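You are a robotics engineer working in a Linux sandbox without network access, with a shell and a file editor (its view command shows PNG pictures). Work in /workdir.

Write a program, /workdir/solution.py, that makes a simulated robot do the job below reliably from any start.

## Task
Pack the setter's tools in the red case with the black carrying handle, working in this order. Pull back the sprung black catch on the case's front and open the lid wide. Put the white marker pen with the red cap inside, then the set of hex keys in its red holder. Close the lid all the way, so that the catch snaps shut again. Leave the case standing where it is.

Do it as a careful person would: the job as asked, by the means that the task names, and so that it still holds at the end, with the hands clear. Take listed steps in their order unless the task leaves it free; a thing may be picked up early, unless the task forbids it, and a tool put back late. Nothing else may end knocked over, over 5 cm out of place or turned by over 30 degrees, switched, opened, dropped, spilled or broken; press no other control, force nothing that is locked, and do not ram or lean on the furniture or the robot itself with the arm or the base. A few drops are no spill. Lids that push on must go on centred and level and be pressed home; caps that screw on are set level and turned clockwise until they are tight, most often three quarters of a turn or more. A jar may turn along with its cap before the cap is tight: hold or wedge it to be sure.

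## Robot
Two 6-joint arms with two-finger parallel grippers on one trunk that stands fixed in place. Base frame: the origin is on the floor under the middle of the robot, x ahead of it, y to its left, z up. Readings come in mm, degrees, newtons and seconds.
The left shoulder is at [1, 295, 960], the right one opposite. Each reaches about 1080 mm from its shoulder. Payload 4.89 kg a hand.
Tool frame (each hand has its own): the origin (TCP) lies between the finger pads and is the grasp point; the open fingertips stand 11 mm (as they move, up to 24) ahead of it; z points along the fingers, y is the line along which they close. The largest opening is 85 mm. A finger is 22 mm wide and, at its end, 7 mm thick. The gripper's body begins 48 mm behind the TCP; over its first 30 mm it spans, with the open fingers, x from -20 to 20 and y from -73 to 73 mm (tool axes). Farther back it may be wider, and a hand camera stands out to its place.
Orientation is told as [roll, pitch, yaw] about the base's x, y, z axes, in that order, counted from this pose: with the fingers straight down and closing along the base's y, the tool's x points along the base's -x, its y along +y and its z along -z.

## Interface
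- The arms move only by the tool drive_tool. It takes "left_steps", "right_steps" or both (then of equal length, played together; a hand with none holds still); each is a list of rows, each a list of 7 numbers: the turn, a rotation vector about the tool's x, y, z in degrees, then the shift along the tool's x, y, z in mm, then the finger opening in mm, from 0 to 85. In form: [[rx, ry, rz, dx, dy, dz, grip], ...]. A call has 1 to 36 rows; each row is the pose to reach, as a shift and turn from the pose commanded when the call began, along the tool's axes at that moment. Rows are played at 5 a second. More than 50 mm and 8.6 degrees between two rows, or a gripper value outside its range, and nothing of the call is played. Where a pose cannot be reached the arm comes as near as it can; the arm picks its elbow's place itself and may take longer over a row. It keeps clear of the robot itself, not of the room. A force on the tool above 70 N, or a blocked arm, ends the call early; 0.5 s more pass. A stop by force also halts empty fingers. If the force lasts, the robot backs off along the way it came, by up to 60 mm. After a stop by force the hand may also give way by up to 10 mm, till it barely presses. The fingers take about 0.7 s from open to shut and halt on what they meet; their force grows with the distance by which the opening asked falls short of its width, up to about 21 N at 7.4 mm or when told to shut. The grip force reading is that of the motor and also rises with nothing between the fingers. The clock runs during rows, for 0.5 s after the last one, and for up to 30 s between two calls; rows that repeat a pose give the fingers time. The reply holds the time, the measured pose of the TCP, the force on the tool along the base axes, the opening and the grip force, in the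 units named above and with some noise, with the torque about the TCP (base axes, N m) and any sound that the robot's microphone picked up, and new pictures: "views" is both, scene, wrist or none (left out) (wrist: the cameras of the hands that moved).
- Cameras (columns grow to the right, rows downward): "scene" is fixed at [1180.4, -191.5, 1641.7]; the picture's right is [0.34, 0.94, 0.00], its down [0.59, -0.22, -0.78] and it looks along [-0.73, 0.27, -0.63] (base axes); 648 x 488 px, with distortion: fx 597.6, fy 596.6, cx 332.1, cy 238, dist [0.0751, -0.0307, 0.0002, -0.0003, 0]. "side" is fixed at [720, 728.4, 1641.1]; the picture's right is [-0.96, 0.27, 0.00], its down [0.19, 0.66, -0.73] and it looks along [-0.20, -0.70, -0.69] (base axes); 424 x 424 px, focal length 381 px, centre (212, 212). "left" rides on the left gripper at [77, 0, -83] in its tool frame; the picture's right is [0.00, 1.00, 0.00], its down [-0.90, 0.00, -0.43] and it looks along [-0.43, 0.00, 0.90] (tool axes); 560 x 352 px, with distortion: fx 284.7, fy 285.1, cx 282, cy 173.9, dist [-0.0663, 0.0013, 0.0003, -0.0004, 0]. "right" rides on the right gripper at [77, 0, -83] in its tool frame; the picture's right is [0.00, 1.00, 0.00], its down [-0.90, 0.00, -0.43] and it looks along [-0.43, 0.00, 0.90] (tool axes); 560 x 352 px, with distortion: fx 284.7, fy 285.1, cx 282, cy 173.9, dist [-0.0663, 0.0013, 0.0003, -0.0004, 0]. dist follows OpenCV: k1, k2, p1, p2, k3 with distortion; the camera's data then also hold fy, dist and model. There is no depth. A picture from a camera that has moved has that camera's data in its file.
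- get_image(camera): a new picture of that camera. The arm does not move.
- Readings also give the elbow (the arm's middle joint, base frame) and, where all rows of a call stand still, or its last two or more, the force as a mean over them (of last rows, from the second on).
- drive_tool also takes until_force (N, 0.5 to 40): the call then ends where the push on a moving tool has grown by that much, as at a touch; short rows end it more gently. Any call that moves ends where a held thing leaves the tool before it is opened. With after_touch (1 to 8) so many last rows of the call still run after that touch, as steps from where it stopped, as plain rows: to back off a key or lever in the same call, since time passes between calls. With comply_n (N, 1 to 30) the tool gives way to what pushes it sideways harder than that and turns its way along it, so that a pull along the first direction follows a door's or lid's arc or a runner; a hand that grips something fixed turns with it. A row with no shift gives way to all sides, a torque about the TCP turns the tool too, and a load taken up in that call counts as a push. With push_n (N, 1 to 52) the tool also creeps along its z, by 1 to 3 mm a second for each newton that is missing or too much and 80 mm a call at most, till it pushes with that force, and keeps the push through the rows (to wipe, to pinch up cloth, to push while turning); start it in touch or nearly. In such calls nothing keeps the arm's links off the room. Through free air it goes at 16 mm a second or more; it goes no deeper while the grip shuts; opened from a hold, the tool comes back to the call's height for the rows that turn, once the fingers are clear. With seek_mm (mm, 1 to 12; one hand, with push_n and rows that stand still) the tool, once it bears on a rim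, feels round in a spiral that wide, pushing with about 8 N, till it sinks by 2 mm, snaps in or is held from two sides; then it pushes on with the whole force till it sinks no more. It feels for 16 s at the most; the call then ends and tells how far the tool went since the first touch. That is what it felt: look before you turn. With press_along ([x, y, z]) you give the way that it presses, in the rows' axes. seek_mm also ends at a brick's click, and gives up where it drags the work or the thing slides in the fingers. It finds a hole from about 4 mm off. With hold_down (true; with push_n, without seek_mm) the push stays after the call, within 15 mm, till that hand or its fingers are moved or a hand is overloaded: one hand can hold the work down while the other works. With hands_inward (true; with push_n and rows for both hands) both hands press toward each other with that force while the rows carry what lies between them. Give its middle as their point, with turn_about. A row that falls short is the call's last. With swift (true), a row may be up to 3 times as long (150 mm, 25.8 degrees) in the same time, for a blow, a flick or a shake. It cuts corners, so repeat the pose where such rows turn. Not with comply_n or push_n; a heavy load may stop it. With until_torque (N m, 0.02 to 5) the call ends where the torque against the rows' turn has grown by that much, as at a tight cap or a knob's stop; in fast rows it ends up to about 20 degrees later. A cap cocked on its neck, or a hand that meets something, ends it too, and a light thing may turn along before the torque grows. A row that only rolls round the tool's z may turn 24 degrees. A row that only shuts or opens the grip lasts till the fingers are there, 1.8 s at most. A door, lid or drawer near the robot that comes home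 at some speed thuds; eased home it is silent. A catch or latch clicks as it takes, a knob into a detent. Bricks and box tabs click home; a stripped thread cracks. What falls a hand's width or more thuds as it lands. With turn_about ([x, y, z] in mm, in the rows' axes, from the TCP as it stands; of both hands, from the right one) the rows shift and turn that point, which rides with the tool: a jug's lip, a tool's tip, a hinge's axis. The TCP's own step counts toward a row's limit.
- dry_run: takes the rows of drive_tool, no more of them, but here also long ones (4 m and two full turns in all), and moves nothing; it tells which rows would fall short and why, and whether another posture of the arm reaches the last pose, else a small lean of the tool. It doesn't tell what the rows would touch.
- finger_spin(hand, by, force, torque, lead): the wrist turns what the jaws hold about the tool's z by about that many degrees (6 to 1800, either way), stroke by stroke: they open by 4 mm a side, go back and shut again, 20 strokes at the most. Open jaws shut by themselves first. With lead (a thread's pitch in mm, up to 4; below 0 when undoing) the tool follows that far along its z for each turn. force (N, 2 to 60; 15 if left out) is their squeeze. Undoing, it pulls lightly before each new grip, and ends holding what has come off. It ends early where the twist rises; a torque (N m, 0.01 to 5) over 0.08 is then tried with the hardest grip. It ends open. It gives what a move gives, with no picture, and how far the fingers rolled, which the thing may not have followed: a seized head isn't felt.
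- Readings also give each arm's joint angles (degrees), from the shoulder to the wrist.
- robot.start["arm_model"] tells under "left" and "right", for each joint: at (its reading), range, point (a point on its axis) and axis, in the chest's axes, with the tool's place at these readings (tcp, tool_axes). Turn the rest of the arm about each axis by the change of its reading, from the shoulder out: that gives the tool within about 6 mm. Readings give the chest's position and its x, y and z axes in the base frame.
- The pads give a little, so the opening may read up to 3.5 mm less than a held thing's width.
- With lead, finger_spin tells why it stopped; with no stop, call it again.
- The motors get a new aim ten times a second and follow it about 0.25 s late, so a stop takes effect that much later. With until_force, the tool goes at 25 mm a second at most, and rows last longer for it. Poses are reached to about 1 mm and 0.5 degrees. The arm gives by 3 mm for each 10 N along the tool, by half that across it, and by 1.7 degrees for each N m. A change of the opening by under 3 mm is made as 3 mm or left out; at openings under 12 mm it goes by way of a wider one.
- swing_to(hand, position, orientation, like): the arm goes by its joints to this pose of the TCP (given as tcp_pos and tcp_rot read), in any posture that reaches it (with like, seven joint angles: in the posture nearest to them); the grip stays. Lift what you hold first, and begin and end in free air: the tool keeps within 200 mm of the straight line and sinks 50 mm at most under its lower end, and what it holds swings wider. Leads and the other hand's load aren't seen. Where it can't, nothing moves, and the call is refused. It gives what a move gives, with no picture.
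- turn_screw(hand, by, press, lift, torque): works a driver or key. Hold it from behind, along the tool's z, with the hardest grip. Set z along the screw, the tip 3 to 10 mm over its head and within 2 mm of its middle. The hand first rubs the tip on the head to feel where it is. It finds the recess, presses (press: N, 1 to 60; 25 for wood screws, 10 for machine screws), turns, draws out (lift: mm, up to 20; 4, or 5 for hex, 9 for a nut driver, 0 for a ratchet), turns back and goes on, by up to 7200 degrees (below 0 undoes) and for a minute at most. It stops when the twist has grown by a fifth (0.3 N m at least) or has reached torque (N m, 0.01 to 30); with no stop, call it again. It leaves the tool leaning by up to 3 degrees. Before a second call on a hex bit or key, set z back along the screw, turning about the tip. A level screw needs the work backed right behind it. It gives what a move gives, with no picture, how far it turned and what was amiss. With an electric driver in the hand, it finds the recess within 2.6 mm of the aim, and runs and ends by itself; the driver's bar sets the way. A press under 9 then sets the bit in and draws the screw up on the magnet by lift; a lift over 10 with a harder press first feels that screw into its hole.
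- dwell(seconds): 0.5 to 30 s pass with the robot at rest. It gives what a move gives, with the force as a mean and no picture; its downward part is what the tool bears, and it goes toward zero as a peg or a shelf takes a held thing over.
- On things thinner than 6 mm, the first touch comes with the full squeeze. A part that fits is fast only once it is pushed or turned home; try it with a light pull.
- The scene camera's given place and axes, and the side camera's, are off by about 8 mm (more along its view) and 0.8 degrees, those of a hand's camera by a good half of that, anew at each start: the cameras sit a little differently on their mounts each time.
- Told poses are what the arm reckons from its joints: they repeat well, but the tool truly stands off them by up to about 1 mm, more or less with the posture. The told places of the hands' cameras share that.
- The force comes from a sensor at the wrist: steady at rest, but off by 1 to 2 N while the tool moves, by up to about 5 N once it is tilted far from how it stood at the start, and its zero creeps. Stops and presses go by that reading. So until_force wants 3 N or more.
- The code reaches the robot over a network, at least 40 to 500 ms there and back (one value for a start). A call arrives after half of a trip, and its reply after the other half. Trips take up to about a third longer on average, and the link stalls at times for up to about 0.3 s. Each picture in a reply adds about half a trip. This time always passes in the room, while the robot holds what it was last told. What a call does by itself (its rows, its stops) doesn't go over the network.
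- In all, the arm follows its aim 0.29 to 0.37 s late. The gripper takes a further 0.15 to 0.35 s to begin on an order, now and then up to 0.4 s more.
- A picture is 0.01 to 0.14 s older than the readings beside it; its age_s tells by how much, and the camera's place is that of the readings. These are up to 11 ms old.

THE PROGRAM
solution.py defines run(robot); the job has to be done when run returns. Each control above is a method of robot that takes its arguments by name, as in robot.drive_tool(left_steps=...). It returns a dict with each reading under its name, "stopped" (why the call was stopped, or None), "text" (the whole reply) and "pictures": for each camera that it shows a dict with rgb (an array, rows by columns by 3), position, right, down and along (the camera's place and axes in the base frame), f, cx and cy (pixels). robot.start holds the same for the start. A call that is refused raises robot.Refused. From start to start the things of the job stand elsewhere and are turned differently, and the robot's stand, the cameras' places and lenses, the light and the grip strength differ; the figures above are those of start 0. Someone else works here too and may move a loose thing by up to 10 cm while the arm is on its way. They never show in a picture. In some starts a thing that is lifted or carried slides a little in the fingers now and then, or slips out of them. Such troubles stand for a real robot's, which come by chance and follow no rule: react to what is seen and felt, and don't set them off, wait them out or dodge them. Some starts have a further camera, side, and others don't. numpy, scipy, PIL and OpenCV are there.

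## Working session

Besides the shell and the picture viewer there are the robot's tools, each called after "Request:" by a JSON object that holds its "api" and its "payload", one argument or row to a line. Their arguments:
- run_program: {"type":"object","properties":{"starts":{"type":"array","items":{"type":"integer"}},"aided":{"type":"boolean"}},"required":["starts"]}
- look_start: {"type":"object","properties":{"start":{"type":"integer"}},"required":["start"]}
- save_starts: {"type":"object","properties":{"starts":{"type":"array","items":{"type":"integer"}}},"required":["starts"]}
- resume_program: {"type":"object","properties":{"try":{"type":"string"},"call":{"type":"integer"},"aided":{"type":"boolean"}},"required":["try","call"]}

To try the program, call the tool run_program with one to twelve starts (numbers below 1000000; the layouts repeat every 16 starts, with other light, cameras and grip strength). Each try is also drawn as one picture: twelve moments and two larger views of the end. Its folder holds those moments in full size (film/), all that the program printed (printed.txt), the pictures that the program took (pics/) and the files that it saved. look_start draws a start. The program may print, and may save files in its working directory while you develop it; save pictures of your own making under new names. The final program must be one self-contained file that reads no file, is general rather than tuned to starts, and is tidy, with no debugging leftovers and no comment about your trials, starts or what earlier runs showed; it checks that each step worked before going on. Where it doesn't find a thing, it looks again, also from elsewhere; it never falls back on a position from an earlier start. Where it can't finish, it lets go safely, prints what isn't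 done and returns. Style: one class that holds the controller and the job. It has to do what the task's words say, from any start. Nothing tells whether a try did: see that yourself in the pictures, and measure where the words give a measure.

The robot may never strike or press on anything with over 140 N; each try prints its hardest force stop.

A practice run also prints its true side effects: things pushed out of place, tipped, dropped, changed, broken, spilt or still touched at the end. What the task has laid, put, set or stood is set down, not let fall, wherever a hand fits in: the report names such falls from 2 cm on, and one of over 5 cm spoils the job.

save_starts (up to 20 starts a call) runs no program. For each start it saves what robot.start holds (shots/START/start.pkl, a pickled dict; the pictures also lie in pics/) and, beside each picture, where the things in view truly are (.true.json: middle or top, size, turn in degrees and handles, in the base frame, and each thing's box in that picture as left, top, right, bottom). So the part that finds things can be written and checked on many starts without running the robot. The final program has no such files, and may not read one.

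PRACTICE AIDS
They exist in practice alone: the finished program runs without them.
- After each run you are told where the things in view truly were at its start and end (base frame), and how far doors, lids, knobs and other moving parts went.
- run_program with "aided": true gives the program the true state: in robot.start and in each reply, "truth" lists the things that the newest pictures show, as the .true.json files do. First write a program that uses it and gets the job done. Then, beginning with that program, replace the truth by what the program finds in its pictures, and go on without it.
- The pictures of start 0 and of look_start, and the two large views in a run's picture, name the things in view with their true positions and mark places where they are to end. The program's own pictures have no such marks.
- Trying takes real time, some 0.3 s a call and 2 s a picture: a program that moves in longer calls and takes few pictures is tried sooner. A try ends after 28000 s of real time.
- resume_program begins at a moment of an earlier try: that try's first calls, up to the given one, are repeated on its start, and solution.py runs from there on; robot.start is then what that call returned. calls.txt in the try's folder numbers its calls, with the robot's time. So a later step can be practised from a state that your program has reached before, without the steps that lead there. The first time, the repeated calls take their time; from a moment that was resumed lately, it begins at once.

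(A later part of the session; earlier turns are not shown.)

```bash
cd /workdir && sed -n 760,1120p dev/main.py
```

```text
            seen = self.find_item(view, item, ("bench", "carton"), self.case, 700)
            if seen:
                return seen
        raise RuntimeError(f"the {item['name']} is nowhere to be seen")

    def measure_seat(self, view):
        """Updates how the carried tool sits between the fingers, where it may slide and swivel, if it is seen."""
        held, tcp = self.held, self.tcp(self.held["hand"])
        face = pose((0, 0, held["box"][1][2] - 4))

        def seat(slip):
            return pose((slip[0], 0, slip[1])) @ turned((0, 0, 12), (0, 1, 0), slip[2]) @ held["seat"]

        def score(slip):
            return (match_look(view, held["probes"], tcp @ seat(slip) @ face)[0]
                    - np.abs(slip) @ (0.01, 0.04, 0.02))

        guesses = itertools.product(range(-24, 25, 6), (0, 5), range(-24, 25, 8))
        slip = climb(score, max(guesses, key=score), (3, 2, 4), 3)[0]
        seen = match_look(view, held["probes"], tcp @ seat(slip) @ face)[1] > 0.4
        if seen:
            held["seat"] = seat(slip)
        return seen

    # The lid

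    def catch_pose(self, catch, lid, pitch):
        """The TCP with the catch's lip between the fingertips, for given angles of catch, lid and hand."""
        lip = apply(lid_turn(lid) @ turned(CATCH_PIVOT, (0, 1, 0), catch), CATCH_LIP)
        return level_frame(self.case) @ hand_pose(lip, pitch=pitch) @ pose(np.negative(LIP_IN_HAND))

    def choose_lid_hand(self):
        """The hand that reaches the open lid best, and the pitch at which it does; the other one is parked."""
        for pitch in np.arange(-37, CATCH_PITCH - 6, -6):
            bends = {}
            for hand in SIDES:
                shut, wide = (self.posture(hand, backed(self.catch_pose(*angles), 20))
                              for angles in ((0, 0, CATCH_PITCH), (0, LID_OPEN, pitch)))
                if shut and wide and self.posture(hand, self.catch_pose(0, LID_OPEN, pitch)):
                    bends[hand] = wide[0][3]
            if bends:
                hand = max(bends, key=bends.get)
                self.park(*set(SIDES) - {hand})
                return hand, pitch
        raise RuntimeError("the lid is out of reach")

    def pinch_catch(self, hand, lid, pitch):
        """Aims from close by, takes the catch by its sides and returns an opening that lets it swivel."""
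        self.opening[hand] = WIDE
        for _ in range(3):
            self.travel(hand, backed(self.catch_pose(0, lid, pitch), 45))
            before = self.catch_pose(0, lid, pitch)
            if not self.measure_case(self.look(hand), search=False):
                raise RuntimeError("the case is not where it was")
            if apart(before, self.catch_pose(0, lid, pitch))[0] < 8:
                break
        self.case[4] = lid
        goal = self.catch_pose(0, lid, pitch)
        self.opening[hand] = CATCH_WIDTH + 22
        self.move(hand, backed(goal, 20), stride=10)
        if self.feel(hand, goal, 4) > 4:
            raise RuntimeError("the fingers met something before the catch")
        width = self.set_opening(hand, 0)
        if abs(width - CATCH_WIDTH) > 3:
            raise RuntimeError(f"the fingers shut to {width:.0f} mm, not on the catch")
        # The squeeze is full at 7.4 mm short of the width and falls off evenly from there.
        return width - np.clip(7.4 * 18 / max(self.readings[hand + "_grip_force"], 1), 3, 7.4)

    def swing_lid(self, hand, stages):
        """Leads the pinched catch through stages of (catch angle, lid angle, hand pitch)."""
        angles = [step for a, b in zip(stages, stages[1:])
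                  for step in np.linspace(a, b, 1 + int(np.ceil(np.abs(np.subtract(a, b)).max() / 3)))[1:]]
        self.follow(hand, [self.catch_pose(*step) for step in angles])
        if abs(self.readings[hand + "_opening"] - CATCH_WIDTH) > 3:
            raise RuntimeError("the catch slipped out of the fingers")
        self.case[4] = stages[-1][1]

    def release_catch(self, hand):
        self.set_opening(hand, CATCH_WIDTH + 22)
        self.move(hand, backed(self.tcp(hand), 45), stride=15)
        self.opening[hand] = WIDE

    def open_lid(self):
        """Pulls the catch back and carries the lid by it till it leans on its stop."""
        hand, pitch = self.choose_lid_hand()
        self.survey_case(hand)
        if self.case[4] == LID_OPEN:
            return
        light = self.pinch_catch(hand, 0, CATCH_PITCH)
        pulled, ajar = (CATCH_FREE, 0, CATCH_PITCH + CATCH_FREE), (0, 18, CATCH_PITCH + 18)
        lifted = CATCH_FREE, 6, CATCH_PITCH + CATCH_FREE + 6
        self.swing_lid(hand, [(0, 0, CATCH_PITCH), pulled, lifted, ajar])
        standing = self.case.copy()
        if not self.measure_case(self.look(hand), search=False) or abs(self.case[4] - ajar[1]) > 8:
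            self.case = standing
            self.swing_lid(hand, [ajar, lifted, pulled])
            raise RuntimeError("the lid did not come free of the case")
        self.case = standing
        self.set_opening(hand, light)
        self.swing_lid(hand, [ajar, (0, LID_OPEN - 3, pitch)])
        self.case[4] = LID_OPEN
        self.release_catch(hand)
        self.survey_case(hand)
        if self.case[4] != LID_OPEN:
            raise RuntimeError("the lid did not stay open")

    def close_lid(self):
        """Lowers the lid by its catch and lets the catch snap in."""
        hand, pitch = self.choose_lid_hand()
        self.survey_case(hand)
        self.clicked = False
        if self.case[4] > 0:
            self.set_opening(hand, self.pinch_catch(hand, LID_OPEN, pitch))
            # The catch turns with the hand as far as its stop; from there on it swivels between the pads.
            self.swing_lid(hand, [(0, LID_OPEN, pitch), (CATCH_WIDE, LID_OPEN - CATCH_WIDE, pitch),
                                  (CATCH_WIDE, 0, CATCH_PITCH + 5)])
            self.release_catch(hand)
        if not (self.is_shut(hand) and self.clicked):
            self.press_lid(hand)
            if not self.is_shut(hand):
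                raise RuntimeError("the lid does not go all the way down")

    def is_shut(self, hand):
        """Whether, seen from the front, the lid lies on the body."""
        self.opening[hand] = WIDE
        self.travel(hand, backed(self.catch_pose(0, 0, CATCH_PITCH), 45))
        if not self.measure_case(self.look(hand), (0,), search=False):
            raise RuntimeError("the shut case cannot be made out")
        gap, self.case[4] = self.case[4], 0
        return gap < 1.2

    def press_lid(self, hand):
        """Presses on the lid between the catch and the handle."""
        touch = self.within_reach(hand, level_frame(self.case) @ hand_pose((-42, 0, LID[1][2] + tip_reach(15))))
        self.opening[hand] = 15
        self.travel(hand, backed(touch, 45))
        self.feel(hand, backed(touch, -8), 15)
        self.move(hand, backed(touch, 45))

    # The tools

    def plan_grasp(self, item, seen):
        """The hand, pose and opening that take a tool across its middle with the most room."""
        width, middle = 2 * seen["box"][1][1], seen["frame"][:3, 3]
        hand = "left" if middle[1] > 0 else "right"
        hand = hand if seen["level"] == "bench" else item["side"]
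        heading = np.degrees(np.arctan2(seen["frame"][1, 0], seen["frame"][0, 0]))
        yaws = [yaw for yaw in (heading + np.array([0, 180]) + 180) % 360 - 180 if abs(yaw) < 135]
        wanted = item["grips"][self.misses // 2 % 3]

        def cost(choice):
            yaw, roll, pitch, along, slack = choice
            return 0.4 * abs(roll) + 0.3 * abs(pitch) + 0.3 * abs(along - wanted) + 0.02 * abs(yaw) - 0.2 * slack

        def comfort(room):
            return min(room, 10) + 0.3 * min(room, 25)

        best, plan = -np.inf, None
        for choice in sorted(itertools.product(yaws, (0, -8, 8, -16, 16, -24, 24), (0, -12, 12, -25, 25),
                                               item["grips"], (22, 10)), key=cost):
            if comfort(np.inf) - cost(choice) <= best:
                break
            yaw, roll, pitch, along, slack = choice
            tcp = hand_pose(apply(seen["frame"], (along, 0, 0)), roll, pitch, yaw)
            lowest = min(lowest_tip(tcp, opening) for opening in (width, width + slack))
            tcp = backed(tcp, (lowest - seen["floor"] - item["tips"]) / tcp[2, 2])
            room = self.hand_clearances([backed(tcp, back) for back in range(0, 200, 25)], width + slack).min()
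            if room > 2 and comfort(room) - cost(choice) > best and all(
                    self.arm_clearance(hand, backed(tcp, back)) > 5 for back in (0, 70, 140)):
                best, plan = comfort(room) - cost(choice), (hand, tcp, width + slack)
        return plan

    def pick(self, item, seen):
        """Closes in on a tool, looking again on the way, and grips it."""
        for back in (140, 70, 70, 70, 70):
            plan = self.plan_grasp(item, seen)
            if plan is None:
                raise RuntimeError(f"there is no room to take the {item['name']}")
            hand, goal, opening = plan
            self.opening[hand] = opening
            if back < 140 and max(apart(self.tcp(hand), backed(goal, back))) < 6:
                break
            self.park(*set(SIDES) - {hand})
            self.travel(hand, backed(goal, back))
            seen = self.find_item(self.look(hand), item, [seen["level"]], goal[:3, 3], 130)
            if not seen:
                raise RuntimeError(f"the {item['name']} is no longer where it was")
        self.feel(hand, backed(goal, 30))
        face = seen["frame"] @ pose((0, 0, seen["box"][1][2] - 4))
        if match_look(self.look(hand), seen["probes"], face)[1] < 0.3:
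            raise RuntimeError(f"the {item['name']} has been moved")
        # The fingertips feel for what the tool lies on and rise from there to their height.
        rise = lowest_tip(goal, opening) - seen["floor"]
        self.misses += 1
        if self.feel(hand, backed(goal, -rise - 3)) > 8:
            raise RuntimeError(f"the fingers met something above the {item['name']}")
        goal = backed(self.tcp(hand), rise)
        self.move(hand, goal)
        width = self.set_opening(hand, 0)
        if not min(item["shapes"])[0] - 4 < width < max(item["shapes"])[0] + 9:
            raise RuntimeError(f"the fingers shut to {width:.0f} mm, not on the {item['name']}")
        lying = np.linalg.inv(goal) @ seen["frame"]
        ends = np.sign(-lying[0, 0])
        seat = (pose((lying[0, 3], 0, lying[2, 3]), pitch=np.degrees(np.arcsin(ends * lying[2, 0])))
                @ FINGERS_DOWN @ pose(yaw=90 - 90 * ends))
        self.held = {**seen, "item": item, "hand": hand, "width": width, "seat": seat, "origin": goal}
        if not self.measure_seat(self.look(hand)) or apart(seat, self.held["seat"])[0] > 12:
            self.held = None
            raise RuntimeError(f"the {item['name']} sits badly in the fingers")
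        self.misses -= 1

    def plan_place(self, keep_free):
        """The pose that lays the carried tool on the case's floor with the most room, and the room there."""
        held, frame = self.held, level_frame(self.case)
        hand, opening = held["hand"], held["width"] + 9
        seat = held["seat"]
        tilt = np.degrees(np.arcsin(-seat[2, 0] * np.sign(seat[0, 0])))
        plans = []
        for yaw, pitch in itertools.product(range(-70, 71, 10), {0, round(-tilt / 2), round(-tilt)}):
            turn = hand_pose(pitch=pitch, yaw=yaw)
            lowest = min(apply(turn @ seat, corners(held["box"]))[:, 2].min(),
                         lowest_tip(turn, held["width"]))
            middle = (turn @ seat)[:3, 3]
            spots = list(itertools.product(range(-24, 25, 4), range(-68, 69, 4)))
            tcps = [frame @ shifted(turn, x - middle[0], y - middle[1], WALL - lowest) for x, y in spots]
            rooms = self.hand_clearances(tcps, opening, held)
            ranks = np.minimum(rooms, 14) + 0.05 * rooms - 0.25 * abs(pitch + tilt)
            if keep_free:
                ranks += 0.15 * SIDES[hand] * np.array(spots)[:, 1]
            plans += [(ranks[k], rooms[k], tcps[k]) for k in np.argsort(-ranks)[:4]]
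        best = None
        for rank, room, tcp in sorted(plans, key=lambda plan: -plan[0]):
            if best and rank < best[0]:
                break
            leaned = self.within_reach(hand, tcp)
            arm = self.arm_clearance(hand, leaned)
            way_down = self.hand_clearances([shifted(leaned, z=z) for z in range(0, 130, 15)], opening, held)
            rank -= 0.7 * apart(tcp, leaned)[1] + max(0, min(room, 14) - min(arm, *way_down))
            room = min(arm, *way_down)
            if room > 2 and (best is None or rank > best[0]):
                best = rank, leaned
        if best is None:
            raise RuntimeError(f"there is no room in the case for the {held['item']['name']}")
        return best[1], opening

    def place(self, keep_free):
        """Lifts the gripped tool, lowers it into the case till the floor bears it, and lets go."""
        hand = self.held["hand"]
        goal, opening = self.plan_place(keep_free)
        self.move(hand, backed(self.held["origin"], 140 if self.held["level"] == "bench" else 85), stride=25)
        for _ in range(4):
            above = self.within_reach(hand, shifted(goal, z=BODY[1][2] + 20))
            self.travel(hand, above)
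            planned = self.held["seat"], level_frame(self.case)
            view = self.look(hand)
            if not self.measure_seat(view):
                raise RuntimeError(f"the {self.held['item']['name']} has turned in the fingers")
            if not (self.measure_case(view, search=False) or self.measure_case(view)):
                self.survey_case(hand)
                self.travel(hand, above)
            if self.case[4] != LID_OPEN:
                raise RuntimeError("the lid is not open")
            if max(*apart(planned[0], self.held["seat"]), *apart(planned[1], level_frame(self.case))) < 6:
                if self.feel(hand, shifted(goal, z=-8), 4) < 24:
                    self.held = None
                    self.set_opening(hand, opening)
                    self.move(hand, shifted(self.tcp(hand), z=3), above, stride=15)
                    return
                self.move(hand, above, stride=15)
            goal, opening = self.plan_place(keep_free)
        raise RuntimeError(f"the {self.held['item']['name']} does not go down into the case")

    def pack(self, item, keep_free):
        """Brings a tool into the case and makes sure that it lies there."""
        if self.case[4] != LID_OPEN:
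            self.open_lid()
        seen = self.search_item(item)
        hand = item["side"]
        if seen["level"] != "case" or self.plan_grasp(item, seen):
            self.pick(item, seen)
            hand = self.held["hand"]
            self.place(keep_free)
        seen = self.find_item(self.look_inside(hand), item, ["case"], self.case, 110)
        if not seen:
            self.dropped[item["name"]] = self.case[:3]
            raise RuntimeError(f"the {item['name']} is not seen in the case")
        self.packed[item["name"]] = np.linalg.inv(level_frame(self.case)) @ seen["frame"], seen["box"]

    # The job

    def find_case(self):
        """Finds the case and its carton and calibrates both hands' cameras."""
        if self.case is None:
            pictures = self.robot.start["pictures"]
            views = [make_view(pictures[name], self.gains[name]) for name in pictures if name not in SIDES]
        else:
            views = self.room_views()
        if not self.spot_case(views) and not self.spot_case(views + [self.look(hand) for hand in SIDES]):
            raise RuntimeError("no red case is in view")
        for hand in SIDES:
            self.calibrate(hand)
        views = [self.look(hand) for hand in SIDES]
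        hand = self.choose_lid_hand()[0]
        views.append(self.survey_case(hand))
        # The height shows best from the front.
        self.travel(hand, backed(self.catch_pose(0, 0, CATCH_PITCH), 60))
        if not self.measure_case(self.look(hand), search=False):
            raise RuntimeError("the case's front cannot be made out")
        self.measure_carton(views)

    def let_go(self):
        """Sets down what is carried, opens the fingers and draws both hands back."""
        if self.held:
            hand, origin = self.held["hand"], self.held["origin"]
            try:
                self.travel(hand, backed(origin, 140))
                self.move(hand, backed(origin, 50))
            except RuntimeError as trouble:
                print(f"Cannot take it back: {trouble}.")
            if self.held:
                self.held = None
                tcp = self.tcp(hand)
                self.feel(hand, shifted(tcp, z=origin[2, 3] - tcp[2, 3] - 10), 4)
        for hand in SIDES:
            if self.opening[hand] < WIDE:
                self.set_opening(hand, min(max(self.readings[hand + "_opening"] + 10, self.opening[hand]), WIDE))
            try:
                if self.case is not None and self.tcp(hand)[2, 3] < self.case[2] + 130:
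                    self.move(hand, self.within_reach(hand, backed(self.tcp(hand), 110)), stride=20)
            except RuntimeError as trouble:
                print(f"Cannot draw back: {trouble}.")
            self.opening[hand] = WIDE

    def run(self):
        steps = [("finding the case", self.find_case, 4),
                 ("opening the lid", self.open_lid, 6),
                 ("packing the marker pen", lambda: self.pack(MARKER, keep_free=True), 16),
                 ("packing the hex key set", lambda: self.pack(HEX_KEYS, keep_free=False), 16),
                 ("closing the lid", self.close_lid, 6),
                 ("clearing the hands", lambda: [self.park(hand) for hand in SIDES], 3)]
        for index, (name, step, tries) in enumerate(steps):
            self.misses = 0
            for _ in range(tries):
                try:
                    step()
                    break
                except (RuntimeError, self.robot.Refused) as trouble:
                    print(f"Trouble {name}: {trouble}.")
                    self.let_go()
            else:
                print("Not done: " + ", ".join(name for name, *_ in steps[index:]) + ".")
                return
        print("Done: both tools are in the case and its catch is shut.")


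def run(robot):
    Packer(robot).run()
```

```bash
cd /workdir && cp dev/main.py solution.py && cp dev/main.py dev/main_v3.py && cat dev/dbg.py dev/drop.py dev/mk.sh dev/mkd.sh dev/lv.py dev/t4.py dev/ov.py
```

```text
# ---- development wrapper ----
import time as _time, pickle as _pickle, traceback as _tb
np.set_printoptions(precision=1, suppress=True, linewidth=170)
_fit_edges = fit_edges
_last = {}; _troubles = []; _print = print
def print(*a, **k):
    if a and isinstance(a[0], str) and a[0].startswith(("Trouble", "Done", "Not done", "Cannot")): _troubles.append(a[0].split(": ")[-1])
    with open("trace.txt", "a") as f: _print(*a, file=f)
def fit_edges(*a, **k):
    r = _fit_edges(*a, **k); _last["agree"] = r[1]; return r

class Dbg(Packer):
    def __init__(s, robot):
        super().__init__(robot); s.T = {}; s.note(robot.start); s.log = []; s.npic = 0; s.ncall = 0
    def note(s, reply):
        for t in reply.get("truth") or []: s.T[t["name"]] = t
    def say(s, *a): print(f"[{s.readings['time_s']:.0f}s c{s.ncall}]", *a)
    def ctrue(s):
        T = s.T
        if "welding tip case" not in T or "tip case lid" not in T: return None
        return T
    def play(s, hand, poses, **o):
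        r = super().play(hand, poses, **o); s.note(r); s.ncall += (len(poses) + 35) // 36
        if r["stopped"] and "until_force" not in o: s.say("STOP", r["stopped"])
        if "heard" in r["text"]: s.say([l for l in r["text"].splitlines() if "heard" in l])
        return r
    def look(s, hand):
        v = super().look(hand)
        s.log.append(dict(hand=hand, call=s.ncall, tcp=s.tcp(hand), op=s.readings[hand + "_opening"], mount=s.mount[hand], gains=s.gains[hand],
            pic=s.readings["pictures"][hand], case=None if s.case is None else s.case.copy(), carton=s.carton, truth=dict(s.T),
            held=s.held and {k: v for k, v in s.held.items() if k != "probes"}, packed=dict(s.packed)))
        return v
    def calibrate(s, hand):
        super().calibrate(hand)
        e = np.linalg.inv(CAMERA) @ s.mount[hand]
        s.say("cal", hand, e[:3, 3])
    def measure_case(s, view, *a, **k):
        ok = super().measure_case(view, *a, **k)
        s.say("case L%d" % (len(s.log) - 1), ok, s.case, round(_last["agree"], 2), "lid true", s.T.get("tip case lid", {}).get("now", ""))
        return ok
    def measure_carton(s, views):
        super().measure_carton(views); s.say("carton", s.carton)
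    def find_item(s, view, item, levels, centre, radius):
        r = super().find_item(view, item, levels, centre, radius); t = s.T.get(item["name"])
        s.say("find L%d" % (len(s.log) - 1), item["name"], r and (r["level"], r["frame"][:3, 3], round(float(np.degrees(np.arctan2(r["frame"][1, 0], r["frame"][0, 0]))), 1), round(float(r["sureness"]), 2), round(float(r["rank"]), 2)),
              "true", t and (t.get("centre"), t.get("yaw")))
        return r
    def feel(s, hand, goal, force=5):
        r = super().feel(hand, goal, force); s.say("feel left", round(r, 1), s.readings["stopped"] and "touch", s.readings[hand + "_wrist_force"]); return r
    def set_opening(s, hand, opening):
        r = super().set_opening(hand, opening); s.say("open", hand, round(opening, 1), "->", r, s.readings[hand + "_grip_force"]); return r
    def plan_grasp(s, item, seen):
        r = super().plan_grasp(item, seen); s.say("grasp", r and (r[0], r[1][:3, 3], hand_angles(r[1]), float(r[2]))); return r
    def plan_place(s, *a):
        r = super().plan_place(*a); loc = np.linalg.inv(level_frame(s.case)) @ r[0]
        s.say("place", loc[:3, 3], hand_angles(loc), "room", round(s.hand_clearances([r[0]], r[1], s.held)[0], 1)); return r
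    def measure_seat(s, view):
        b = s.held["seat"]; r = super().measure_seat(view); a = s.held["seat"]
        s.say("seat L%d" % (len(s.log) - 1), b[:3, 3], "->", a[:3, 3], "tilt", round(np.degrees(np.arcsin(a[2, 0])), 1), r, "true", s.T.get(s.held["item"]["name"]) and apply(np.linalg.inv(s.tcp(s.held["hand"])), s.T[s.held["item"]["name"]]["centre"])); return r

def run(robot):
    p = Dbg(robot); t = _time.process_time()
    try: p.run()
    except Exception: _tb.print_exc(file=__import__("sys").stdout)
    p.say("cpu", round(_time.process_time() - t), "packed", {k: v[0][:3, 3] for k, v in p.packed.items()})
    _print(" ".join(_troubles)[-600:])
    _pickle.dump(p.log, open("log.pkl", "wb"))


# ---- staged releases, to test the recovery ----
STAGED = 3
_Base = Dbg
class Dbg(_Base):
    def __init__(s, robot):
        super().__init__(robot); s.rng = np.random.default_rng(int(abs(s.tcp("left")[0, 3]) * 1000) + SEED); s.left = {"marker pen": STAGED, "hex key set": STAGED}; s.stage = False
    def place(s, *a):
        s.stage = True
        try: super().place(*a)
        finally: s.stage = False
    def play(s, hand, poses, **o):
        if s.stage and s.held and not o and s.left[s.held["item"]["name"]] and len(poses) > 3:
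            far = [k for k, q in enumerate(poses[:-1]) if np.linalg.norm(q[:2, 3] - s.case[:2]) < 260 and q[2, 3] > s.case[2] + 70]
            if far:
                k = min(far[s.rng.integers(len(far))], 30); name = s.held["item"]["name"]; s.left[name] -= 1
                origin = np.linalg.inv(s.aim[hand]); chunk = poses[:k + 3]
                rows = [[*Rotation.from_matrix(q[:3, :3]).as_rotvec(degrees=True).tolist(), *q[:3, 3].tolist(), 0.0 if i < k else s.held["width"] + 8] for i, q in enumerate(origin @ np.array(chunk))]
                r = s.robot.drive_tool(**{hand + "_steps": rows}); s.readings.update(r); s.aim[hand] = s.tcp(hand); s.ncall += 1
                r = super().play(hand, [s.aim[hand]] * 4, views="both"); t = s.T.get(name)
                s.say("STAGED", name, "at", apply(np.linalg.inv(level_frame(s.case)), chunk[k][:3, 3]), "-> case", apply(np.linalg.inv(level_frame(s.case)), t["centre"]), round(t["yaw"] - s.case[3]),
                      "carton", apply(np.linalg.inv(level_frame(s.carton)), t["centre"]), t["yaw"], "tilt", t["tilt"], t["foot_top_z"])
                return r
        return super().play(hand, poses, **o)
#!/bin/bash
cd /workdir; cat dev/main.py dev/dbg.py > solution.py; python3 -c "import ast;ast.parse(open('solution.py').read())"
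#!/bin/bash
cd /workdir; (cat dev/main.py dev/dbg.py; echo "SEED = ${1:-0}"; cat dev/drop.py) > solution.py; python3 -c "import ast;ast.parse(open('solution.py').read())"
"""lv.py LOG cols scale idx... -> view/m.png"""
import sys,pickle,cv2,numpy as np
L=pickle.load(open(sys.argv[1] if sys.argv[1].endswith('pkl') else f'runs/{sys.argv[1]}/log.pkl','rb')); cols=int(sys.argv[2]); sc=float(sys.argv[3])
ims=[]
for i in map(int,sys.argv[4:]):
    im=cv2.resize(np.ascontiguousarray(L[i]['pic']['rgb'][...,::-1]),None,fx=sc,fy=sc,interpolation=cv2.INTER_CUBIC)
    cv2.putText(im,f'L{i}',(4,16),0,0.55,(0,255,255),1); ims.append(im)
while len(ims)%cols: ims.append(np.zeros_like(ims[0]))
cv2.imwrite('view/m.png',np.vstack([np.hstack(ims[k:k+cols]) for k in range(0,len(ims),cols)]))
import sys,pickle,glob,time; sys.path.insert(0,'dev')
from ov import *
from t1 import Fake
def packer(run,i):
    e=load(run)[i]; st=pickle.load(open(f"shots/{int(run.split('start')[1])%16}/start.pkl",'rb')); p=Packer(Fake(st))
    p.case=e['case'].copy(); p.carton=e['carton']; p.packed=e['packed']; p.held=e['held']; p.mount[e['hand']]=e['mount']; p.gains[e['hand']]=e['gains']
    p.readings[e['hand']+'_tcp_pos']=e['tcp'][:3,3]; p.readings[e['hand']+'_tcp_rot']=hand_angles(e['tcp']); p.readings[e['hand']+'_opening']=e['op']
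    if p.held: p.held['probes']=contrast_probes(p.held['item']['looks'][0])
    return p,e
if __name__=='__main__':
    p,e=packer('011_start3',11); h='left'
    t=time.time(); goal,op=p.plan_place(True); print(time.time()-t); above=p.within_reach(h,shifted(goal,z=85)); start=backed(e['tcp'],140)
    for hh in (130,190):
      route=[start,shifted(start,z=951+hh-start[2,3]),shifted(above,z=951+hh-above[2,3]),above]
      for a,b in zip(route,route[1:]):
        print([(int(p.hand_clearances([s],16,p.held)[0]),int(p.arm_clearance(h,s))) for s in steps_between(a,b,25)])
    print(p.posture(h,above)[0], p.robot.start['arm_model'][h]['range'])
"""ov.py scale run:idx[:true] ... -> overlay of fitted case outline with edge misses"""
import sys,pickle; sys.path.insert(0,'dev')
from main import *
np.set_printoptions(precision=1,suppress=True,linewidth=150)
def load(run): return pickle.load(open(f'runs/{run}/log.pkl','rb'))
def mkview(e):
    v=make_view(e['pic'],e['gains'],e['tcp']@e['mount'])
    v["free"] = ~cover(v, [(apply(e['tcp'], finger_points(side, e['op'])), 0) for side in (-1, 1)], 4)
    if e['held']: v["free"] &= ~cover(v, [(apply(e['tcp']@e['held']['seat'],corners(e['held']['box'])), 4)])
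    return v
def true_case(e):
    T=e['truth']; return np.array([*T['tip case lid']['pivot'][:2],950,np.degrees(np.arctan2(*T['tip case lid']['axis'][1::-1]))-90,T['tip case lid']['now']])
def draw(e,v,parts,s=2):
    im=cv2.resize(np.ascontiguousarray(np.clip(e['pic']['rgb'][...,::-1]*1.4,0,255).astype(np.uint8)),None,fx=s,fy=s,interpolation=cv2.INTER_CUBIC)
    for k,part in enumerate(parts):
        b=outline(v,part[0]); px,n=outline_pixels(v,part,b)
        free=v['free']&~cover(v,parts[:k]+parts[k+1:],6)
        seen=sample(np.pad(free[5:-5, 5:-5], 5).view(np.uint8), px, "constant") > 0.9
        ed,ok=find_edges(v['red'],px,n,4)
        for p,q,o,z in zip(px,ed,ok,seen):
            if not z: continue
            cv2.circle(im,tuple(np.int32((p+.5)*s)),2,(0,255,0) if o and np.linalg.norm(p-q)<1.5 else (0,255,255) if o else (255,255,0),-1)
    return im
if __name__=='__main__':
    ims=[]
    for a in sys.argv[2:]:
        run,i=a.split(':')[:2]; e=load(run)[int(i)]; v=mkview(e); st=e['case'].copy()
        st[4]=round(e['truth']['tip case lid']['now'])
        st,ag=fit_edges(v,'red',case_parts,st,(10,10,.001,5,.001),(14,8,5,3,3)); print(a,st,ag)
        ims.append(draw(e,v,case_parts(st),float(sys.argv[1])))
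    while len(ims)%2: ims.append(ims[0]*0)
    cv2.imwrite('view/m.png',np.vstack([np.hstack(ims[k:k+2]) for k in range(0,len(ims),2)]))
```

Request:
{"api": "run_program", "payload": {
  "starts": [100,101,102,103]
}}

```text
start 100: the program ran to its end; ended at 221 s after 97 calls; force stops 0; side effects: none; picture: runs/016_start100/film.png
truly, at the start (base frame, mm): tip case lid middle [616.0, -31.0, 1026.0], turned to -0.0 degrees (shut 0.0, open 100.0); marker pen middle [600.0, 373.0, 829.0], turned -100.0 degrees; welding tip case middle [618.0, -31.0, 983.0], turned -75.0 degrees; hex key set middle [619.0, -414.0, 834.0], turned 12.0 degrees; tip case catch middle [541.0, -52.0, 1003.0], turned to -0.0 degrees (shut 0.0, open 40.0)
truly, at the end (base frame, mm): tip case lid middle [614.0, -32.0, 1026.0], turned to -0.0 degrees (shut 0.0, open 100.0); marker pen middle [603.0, 2.0, 963.0], turned 144.0 degrees; welding tip case middle [616.0, -31.0, 983.0], turned -75.0 degrees; hex key set middle [620.0, -79.0, 968.0], turned -36.0 degrees; tip case catch middle [539.0, -52.0, 1003.0], turned to -0.0 degrees (shut 0.0, open 40.0); round table power switch middle [781.0, 302.0, 872.0], turned to 0.0 degrees (shut 0.0, open 90.0); round table index button middle [781.0, 241.0, 865.0], slid to -0.0 (shut 0.0, open 4.0)
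truly, parts that move: tip case lid turns from 0 (shut) to 100 (open) degrees: -0 at the start, -0 to 100 on the way, -0 at the end; tip case catch turns from 0 (shut) to 40 (open) degrees: -0 at the start, -0 to 38.2 on the way, -0 at the end; round table power switch turns from 0 (shut) to 90 (open) degrees: 0 at the start, 0 to 0 on the way, 0 at the end; round table index button slides from 0 (shut) to 4 (open) mm: -0 at the start, -0 to -0 on the way, -0 at the end; gauge plunger slides from 0 (shut) to 70 (open) mm: 0 at the start, 0 to 0 on the way, 0 at the end; small round table turns from 0 (shut) to 360 (open) degrees: -0 at the start, -0 to -0 on the way, -0 at the end; first press button slides from 0 (shut) to 4 (open) mm: -0 at the start, -0 to -0 on the way, -0 at the end; reset button slides from 0 (shut) to 4 (open) mm: -0 at the start, -0 to -0 on the way, -0 at the end
Done: both tools are in the case and its catch is shut.

start 101: the program ran to its end; ended at 72 s after 46 calls; force stops 0; side effects: none; picture: runs/016_start101/film.png
truly, at the start (base frame, mm): tip case lid middle [624.0, -16.0, 1026.0], turned to -0.0 degrees (shut 0.0, open 100.0); marker pen middle [581.0, 311.0, 829.0], turned 46.0 degrees; welding tip case middle [625.0, -14.0, 983.0], turned -49.0 degrees; hex key set middle [605.0, -487.0, 834.0], turned 23.0 degrees; tip case catch middle [564.0, -66.0, 1003.0], turned to -0.0 degrees (shut 0.0, open 40.0)
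truly, at the end (base frame, mm): tip case lid middle [624.0, -16.0, 1026.0], turned to -0.0 degrees (shut 0.0, open 100.0); marker pen middle [581.0, 311.0, 829.0], turned 46.0 degrees; welding tip case middle [625.0, -14.0, 983.0], turned -49.0 degrees; hex key set middle [605.0, -487.0, 834.0], turned 23.0 degrees; tip case catch middle [564.0, -66.0, 1003.0], turned to -0.0 degrees (shut 0.0, open 40.0); round table power switch middle [781.0, 302.0, 872.0], turned to 0.0 degrees (shut 0.0, open 90.0)
truly, parts that move: tip case lid turns from 0 (shut) to 100 (open) degrees: -0 at the start, -0 to -0 on the way, -0 at the end; tip case catch turns from 0 (shut) to 40 (open) degrees: -0 at the start, -0 to -0 on the way, -0 at the end; round table power switch turns from 0 (shut) to 90 (open) degrees: 0 at the start, 0 to 0 on the way, 0 at the end; round table index button slides from 0 (shut) to 4 (open) mm: -0 at the start, -0 to -0 on the way, -0 at the end
Trouble finding the case: the left camera does not show the fingers.
Trouble finding the case: the left camera does not show the fingers.
Trouble finding the case: the left camera does not show the fingers.
Trouble finding the case: the left camera does not show the fingers.
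Not done: finding the case, opening the lid, packing the marker pen, packing the hex key set, closing the lid, clearing the hands.

start 102: the program ran to its end; ended at 322 s after 148 calls; force stops 0; side effects: none; picture: runs/016_start102/film.png
truly, at the start (base frame, mm): tip case lid middle [662.0, 17.0, 1026.0], turned to -0.0 degrees (shut 0.0, open 100.0); marker pen middle [666.0, 334.0, 829.0], turned -23.0 degrees; welding tip case middle [664.0, 17.0, 983.0], turned -79.0 degrees; hex key set middle [515.0, -305.0, 834.0], turned -164.0 degrees; tip case catch middle [585.0, 2.0, 1003.0], turned to -0.0 degrees (shut 0.0, open 40.0); taped carton middle [650.0, 0.0, 885.0], turned -90.0 degrees
truly, at the end (base frame, mm): tip case lid middle [761.0, 36.0, 1084.0], turned to 100.0 degrees (shut 0.0, open 100.0); marker pen middle [657.0, 49.0, 962.0], turned -38.0 degrees; welding tip case middle [665.0, 17.0, 983.0], turned -79.0 degrees; hex key set middle [671.0, -31.0, 968.0], turned 141.0 degrees; tip case catch middle [753.0, 35.0, 1165.0], turned to -0.0 degrees (shut 0.0, open 40.0); taped carton middle [650.0, 0.0, 885.0], turned -90.0 degrees; round table power switch middle [781.0, 302.0, 872.0], turned to 0.0 degrees (shut 0.0, open 90.0); gauge plunger middle [1053.0, -65.0, 1027.0], slid to 0.0 (shut 0.0, open 70.0); round table index button middle [781.0, 241.0, 865.0], slid to -0.0 (shut 0.0, open 4.0); stud middle [849.0, 111.0, 841.0], turned 88.0 degrees; stud middle [861.0, 125.0, 840.0], turned -87.0 degrees; steel cup middle [860.0, 120.0, 845.0], turned -90.0 degrees; stud middle [838.0, 120.0, 831.0], turned 175.0 degrees; stud middle [853.0, 120.0, 831.0], turned -5.0 degrees; stud middle [867.0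, 120.0, 831.0], turned 175.0 degrees; stud middle [882.0, 120.0, 831.0], turned -5.0 degrees
truly, parts that move: tip case lid turns from 0 (shut) to 100 (open) degrees: -0 at the start, -0 to 100 on the way, 100 at the end; tip case catch turns from 0 (shut) to 40 (open) degrees: -0 at the start, -0 to -0 on the way, -0 at the end; round table power switch turns from 0 (shut) to 90 (open) degrees: 0 at the start, 0 to 0 on the way, 0 at the end; round table index button slides from 0 (shut) to 4 (open) mm: -0 at the start, -0 to -0 on the way, -0 at the end; gauge plunger slides from 0 (shut) to 70 (open) mm: 0 at the start, 0 to 0 on the way, 0 at the end; small round table turns from 0 (shut) to 360 (open) degrees: -0 at the start, -0 to -0 on the way, -0 at the end; upper bench drawer slides from 0 (shut) to 360 (open) mm: 0 at the start, 0 to 0 on the way, 0 at the end
Trouble packing the marker pen: the marker pen slipped out of the fingers.
Trouble packing the marker pen: the marker pen slipped out of the fingers.
Trouble closing the lid: the case is not where it was.
Trouble closing the lid: the case is not where it was.
Trouble closing the lid: the case is not where it was.
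Trouble closing the lid: the case is not where it was.
Trouble closing the lid: the case is not where it was.
Trouble closing the lid: the case is not where it was.
Not done: closing the lid, clearing the hands.

start 103: the program ran to its end; ended at 215 s after 97 calls; force stops 0; side effects: none; picture: runs/016_start103/film.png
truly, at the start (base frame, mm): tip case lid middle [535.0, 67.0, 1026.0], turned to -0.0 degrees (shut 0.0, open 100.0); marker pen middle [544.0, 235.0, 829.0], turned 30.0 degrees; welding tip case middle [537.0, 67.0, 983.0], turned -95.0 degrees; hex key set middle [524.0, -325.0, 834.0], turned 12.0 degrees; tip case catch middle [457.0, 74.0, 1003.0], turned to -0.0 degrees (shut 0.0, open 40.0)
truly, at the end (base frame, mm): tip case lid middle [534.0, 67.0, 1026.0], turned to -0.0 degrees (shut 0.0, open 100.0); marker pen middle [536.0, 97.0, 963.0], turned -56.0 degrees; welding tip case middle [535.0, 66.0, 983.0], turned -95.0 degrees; hex key set middle [522.0, 22.0, 968.0], turned -56.0 degrees; tip case catch middle [456.0, 74.0, 1003.0], turned to -0.0 degrees (shut 0.0, open 40.0); round table power switch middle [731.0, 302.0, 872.0], turned to 0.0 degrees (shut 0.0, open 90.0)
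truly, parts that move: tip case lid turns from 0 (shut) to 100 (open) degrees: -0 at the start, -0 to 100 on the way, -0 at the end; tip case catch turns from 0 (shut) to 40 (open) degrees: -0 at the start, -0 to 36 on the way, -0 at the end; round table index button slides from 0 (shut) to 4 (open) mm: -0 at the start, -0 to -0 on the way, -0 at the end; round table power switch turns from 0 (shut) to 90 (open) degrees: 0 at the start, 0 to 0 on the way, 0 at the end; gauge plunger slides from 0 (shut) to 70 (open) mm: 0 at the start, 0 to 0 on the way, 0 at the end; scale power button slides from 0 (shut) to 4 (open) mm: -0 at the start, -0 to -0 on the way, -0 at the end; scale tare button slides from 0 (shut) to 4 (open) mm: -0 at the start, -0 to -0 on the way, -0 at the end; upper bench drawer slides from 0 (shut) to 360 (open) mm: 0 at the start, 0 to 0 on the way, 0 at the end
Done: both tools are in the case and its catch is shut.
```

```bash
cd /workdir && ls runs/016_start101 runs/016_start101/pics | head -60; ls runs/016_start102/pics | tail -30; cat dev/mont.py; cat runs/016_start101/pics/$(ls runs/016_start101/pics | grep json | tail -1)
```

```text
runs/016_start101:
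calls.txt
film
film.png
pics
printed.txt
solution.py

runs/016_start101/pics:
000_left.json
000_left.png
000_right.json
000_right.png
000_scene.json
000_scene.png
000_side.json
000_side.png
002_left.json
002_left.png
005_left.json
005_left.png
007_left.json
007_left.png
010_left.json
010_left.png
012_left.json
012_left.png
013_scene.json
013_scene.png
014_side.json
014_side.png
016_left.json
016_left.png
019_left.json
019_left.png
021_left.json
021_left.png
024_left.json
024_left.png
026_left.json
026_left.png
027_scene.json
027_scene.png
028_side.json
028_side.png
030_left.json
030_left.png
033_left.json
033_left.png
035_left.json
035_left.png
038_left.json
038_left.png
040_left.json
040_left.png
041_scene.json
041_scene.png
042_side.json
042_side.png
044_left.json
142_right.json
142_right.png
148_right.json
148_right.png
150_right.json
150_right.png
153_right.json
153_right.png
155_right.json
155_right.png
159_right.json
159_right.png
161_right.json
161_right.png
164_right.json
164_right.png
167_right.json
167_right.png
170_right.json
170_right.png
172_right.json
172_right.png
175_right.json
175_right.png
178_right.json
178_right.png
181_right.json
181_right.png
183_right.json
183_right.png
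import sys,cv2,numpy as np
out=sys.argv[1]; cols=int(sys.argv[2]); sc=float(sys.argv[3])
ims=[cv2.imread(f) for f in sys.argv[4:]]
ims=[cv2.resize(i,None,fx=sc,fy=sc,interpolation=cv2.INTER_CUBIC if sc>1 else cv2.INTER_AREA) for i in ims]
H=max(i.shape[0] for i in ims); W=max(i.shape[1] for i in ims)
rows=-(-len(ims)//cols)
M=np.zeros((rows*H,cols*W,3),np.uint8)
for k,i in enumerate(ims):
    i=i.copy(); cv2.putText(i,'/'.join(sys.argv[4+k].split('/')[-3::2])[:-4],(3,12),0,0.4,(0,255,255),1)
    M[k//cols*H:k//cols*H+i.shape[0],k%cols*W:k%cols*W+i.shape[1]]=i
cv2.imwrite(out,M)
{"position": [447.5, 439.8, 1289.3], "right": [0.0011, 1.0, -0.0039], "down": [0.9016, 0.0007, 0.4327], "along": [0.4327, -0.004, -0.9016], "f": 284.7, "cx": 282.0, "cy": 173.9, "fy": 285.1, "dist": [-0.0663, 0.0013, 0.0003, -0.0004, 0], "model": "radial", "age_s": 0.102}
```

```bash
cd /workdir && python3 dev/mont.py view/m.png 3 1 runs/016_start101/pics/{000,002,005,007,010,012}_left.png runs/016_start102/pics/{142,148,150,153,155,159}_right.png
```

```text
(no output)
```

View /workdir/view/m.png

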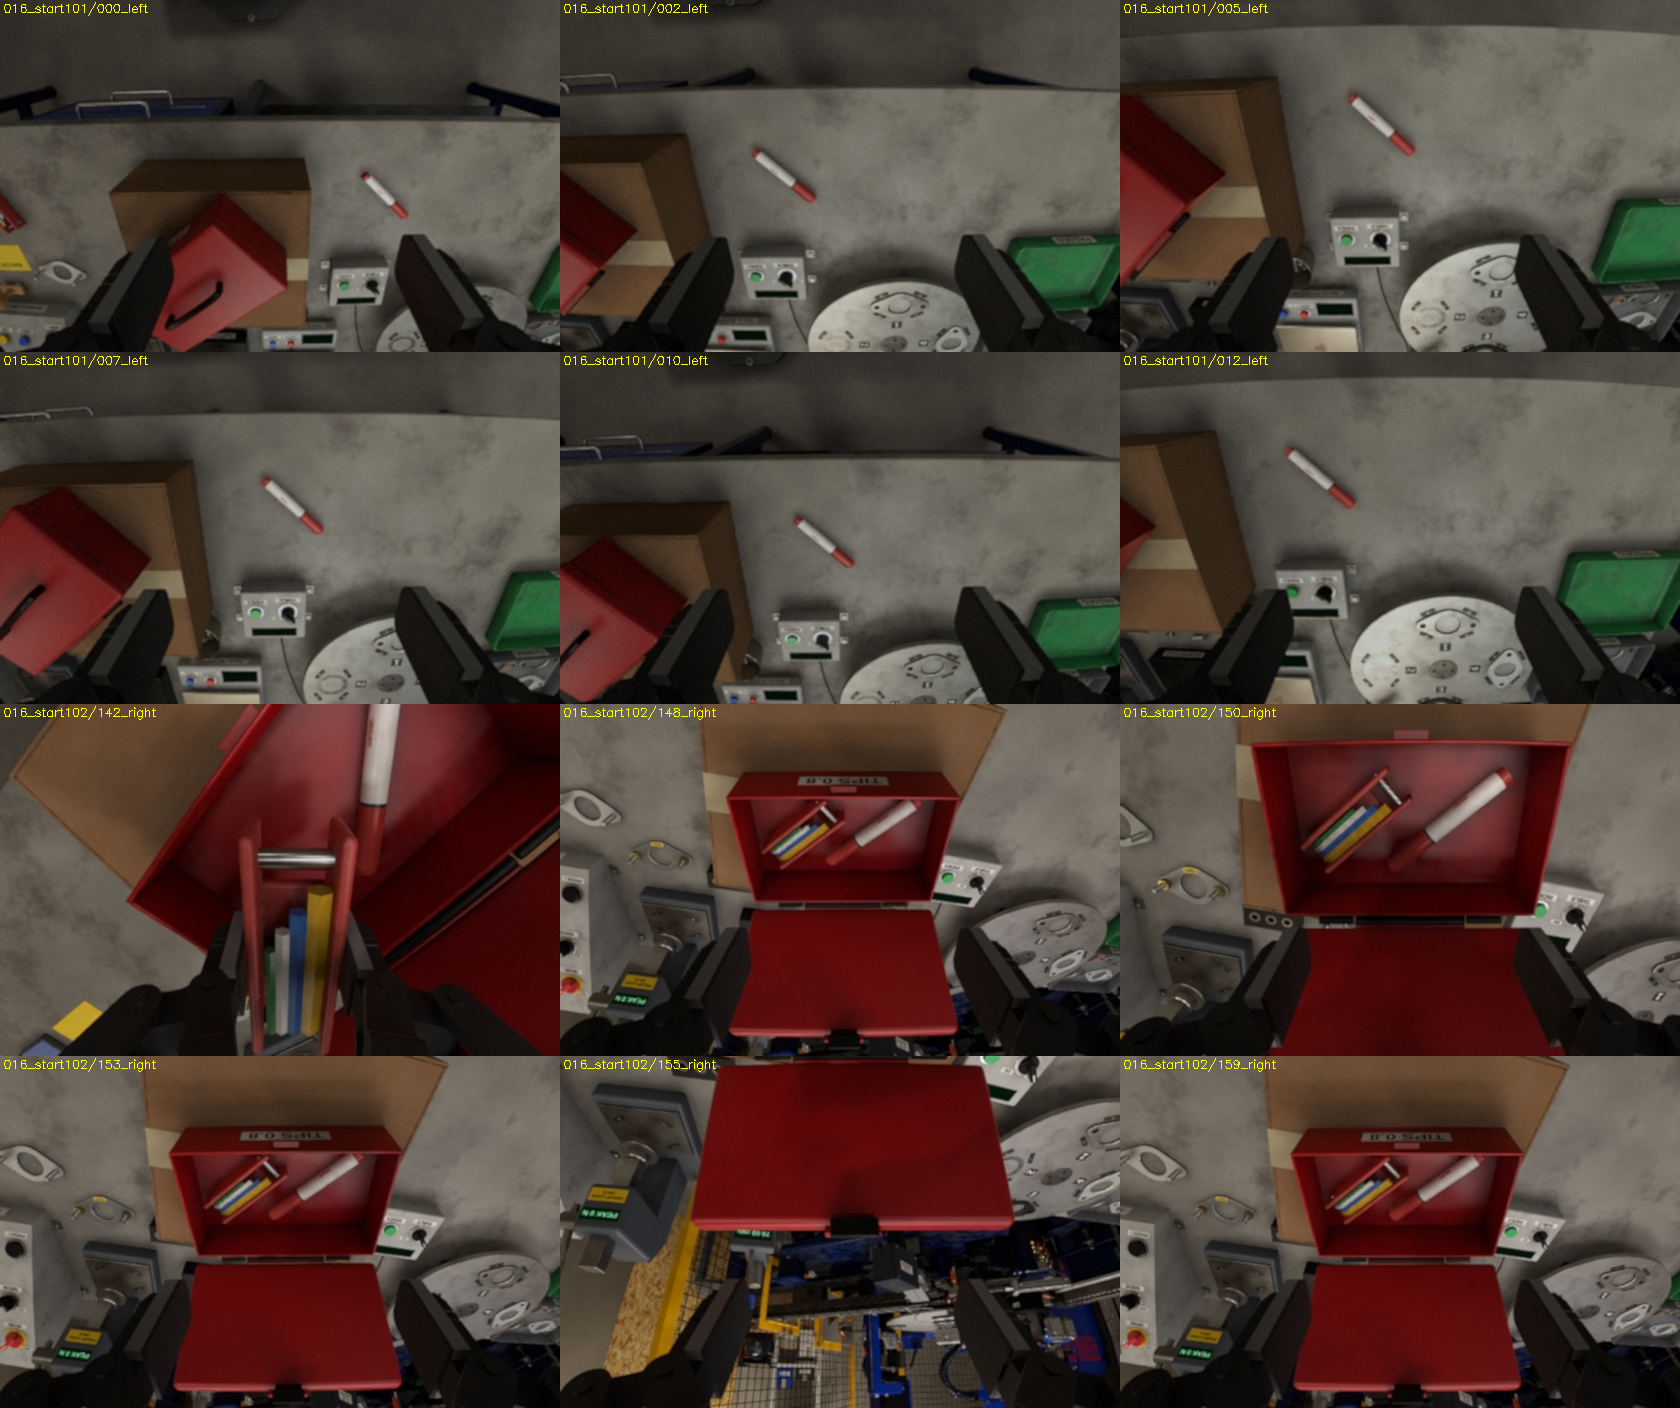

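```bash
cd /workdir && dev/mk.sh && cat dev/t3.py dev/t1.py | head -80
```

```text
import sys,pickle,glob,time; sys.path.insert(0,'dev')
from ov import *
from PIL import Image
for run in sys.argv[1:]:
  run=run.split('/')[-1]
  st=pickle.load(open(f"shots/{int(run.split('start')[1])}/start.pkl",'rb'))
  for hand in SIDES:
    fs=sorted(glob.glob(f'runs/{run}/pics/*_{hand}.png'))
    pics=[st['pictures'][hand]['rgb']]+[np.array(Image.open(f).convert('RGB')) for f in fs if not f.split('/')[-1].startswith('000')][:2]
    br=np.max(pics,0); view=make_view({**st['pictures'][hand],'rgb':br},white_balance(pics[0]),CAMERA)
    t=time.time(); sh,ag=fit_fingers(view,85.3); print(run,hand,CAMERA[:3,:3].T@sh,round(ag,2),round(time.time()-t,2))
import sys,pickle,glob,json,time; sys.path.insert(0,'dev')
from main import *
np.set_printoptions(precision=1,suppress=True,linewidth=150)
class Fake:
    Refused=KeyError
    def __init__(s,st): s.start=st
def truth(i):
    T={}
    for f in glob.glob(f'shots/{i}/pics/*.true.json'):
        for t in json.load(open(f))['things']: T[t['name']]=t
    return T
def case_true(T): return np.array([*T['tip case lid']['handles'][0][:2],950,T['welding tip case']['yaw']+90,0.])
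if __name__=='__main__':
  for i in map(int,sys.argv[1:]):
    st=pickle.load(open(f'shots/{i}/start.pkl','rb')); p=Packer(Fake(st)); t=time.time(); o=[]
    for names in(['scene'],[n for n in st['pictures'] if n not in SIDES]):
        ok=p.spot_case([make_view(st['pictures'][n],p.gains[n]) for n in names]); o+=[ok,(p.case-case_true(truth(i)))[:4]]
    print(i,*o,round(time.time()-t,1))
```

Request:
{"api": "run_program", "payload": {
  "starts": [102],
  "aided": true
}}

```text
start 102: the program ran to its end; ended at 243 s after 111 calls; force stops 0; side effects: none; picture: runs/017_start102/film.png
truly, at the start (base frame, mm): tip case lid middle [662.0, 17.0, 1026.0], turned to -0.0 degrees (shut 0.0, open 100.0); marker pen middle [666.0, 334.0, 829.0], turned -23.0 degrees; welding tip case middle [664.0, 17.0, 983.0], turned -79.0 degrees; hex key set middle [515.0, -305.0, 834.0], turned -164.0 degrees; tip case catch middle [585.0, 2.0, 1003.0], turned to -0.0 degrees (shut 0.0, open 40.0); taped carton middle [650.0, 0.0, 885.0], turned -90.0 degrees
truly, at the end (base frame, mm): tip case lid middle [761.0, 35.0, 1084.0], turned to 100.0 degrees (shut 0.0, open 100.0); marker pen middle [657.0, 45.0, 963.0], turned -39.0 degrees; welding tip case middle [664.0, 16.0, 983.0], turned -79.0 degrees; hex key set middle [667.0, -31.0, 968.0], turned 152.0 degrees; tip case catch middle [752.0, 33.0, 1165.0], turned to -0.0 degrees (shut 0.0, open 40.0); taped carton middle [650.0, 0.0, 885.0], turned -90.0 degrees; round table power switch middle [781.0, 302.0, 872.0], turned to 0.0 degrees (shut 0.0, open 90.0); gauge plunger middle [1053.0, -65.0, 1027.0], slid to 0.0 (shut 0.0, open 70.0); round table index button middle [781.0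, 241.0, 865.0], slid to -0.0 (shut 0.0, open 4.0); stud middle [849.0, 111.0, 841.0], turned 88.0 degrees; stud middle [861.0, 125.0, 840.0], turned -87.0 degrees; steel cup middle [860.0, 120.0, 845.0], turned -90.0 degrees; stud middle [838.0, 120.0, 831.0], turned 175.0 degrees; stud middle [853.0, 120.0, 831.0], turned -5.0 degrees; stud middle [867.0, 120.0, 831.0], turned 175.0 degrees; stud middle [882.0, 120.0, 831.0], turned -5.0 degrees
truly, parts that move: tip case lid turns from 0 (shut) to 100 (open) degrees: -0 at the start, -0 to 100 on the way, 100 at the end; tip case catch turns from 0 (shut) to 40 (open) degrees: -0 at the start, -0 to 0.4 on the way, -0 at the end; round table power switch turns from 0 (shut) to 90 (open) degrees: 0 at the start, 0 to 0 on the way, 0 at the end; round table index button slides from 0 (shut) to 4 (open) mm: -0 at the start, -0 to -0 on the way, -0 at the end; gauge plunger slides from 0 (shut) to 70 (open) mm: 0 at the start, 0 to 0 on the way, 0 at the end; small round table turns from 0 (shut) to 360 (open) degrees: -0 at the start, -0 to -0 on the way, -0 at the end; upper bench drawer slides from 0 (shut) to 360 (open) mm: 0 at the start, 0 to 0 on the way, 0 at the end
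the case is not where it was. the case is not where it was. the case is not where it was. the case is not where it was. the case is not where it was. the case is not where it was. closing the lid, clearing the hands.
```

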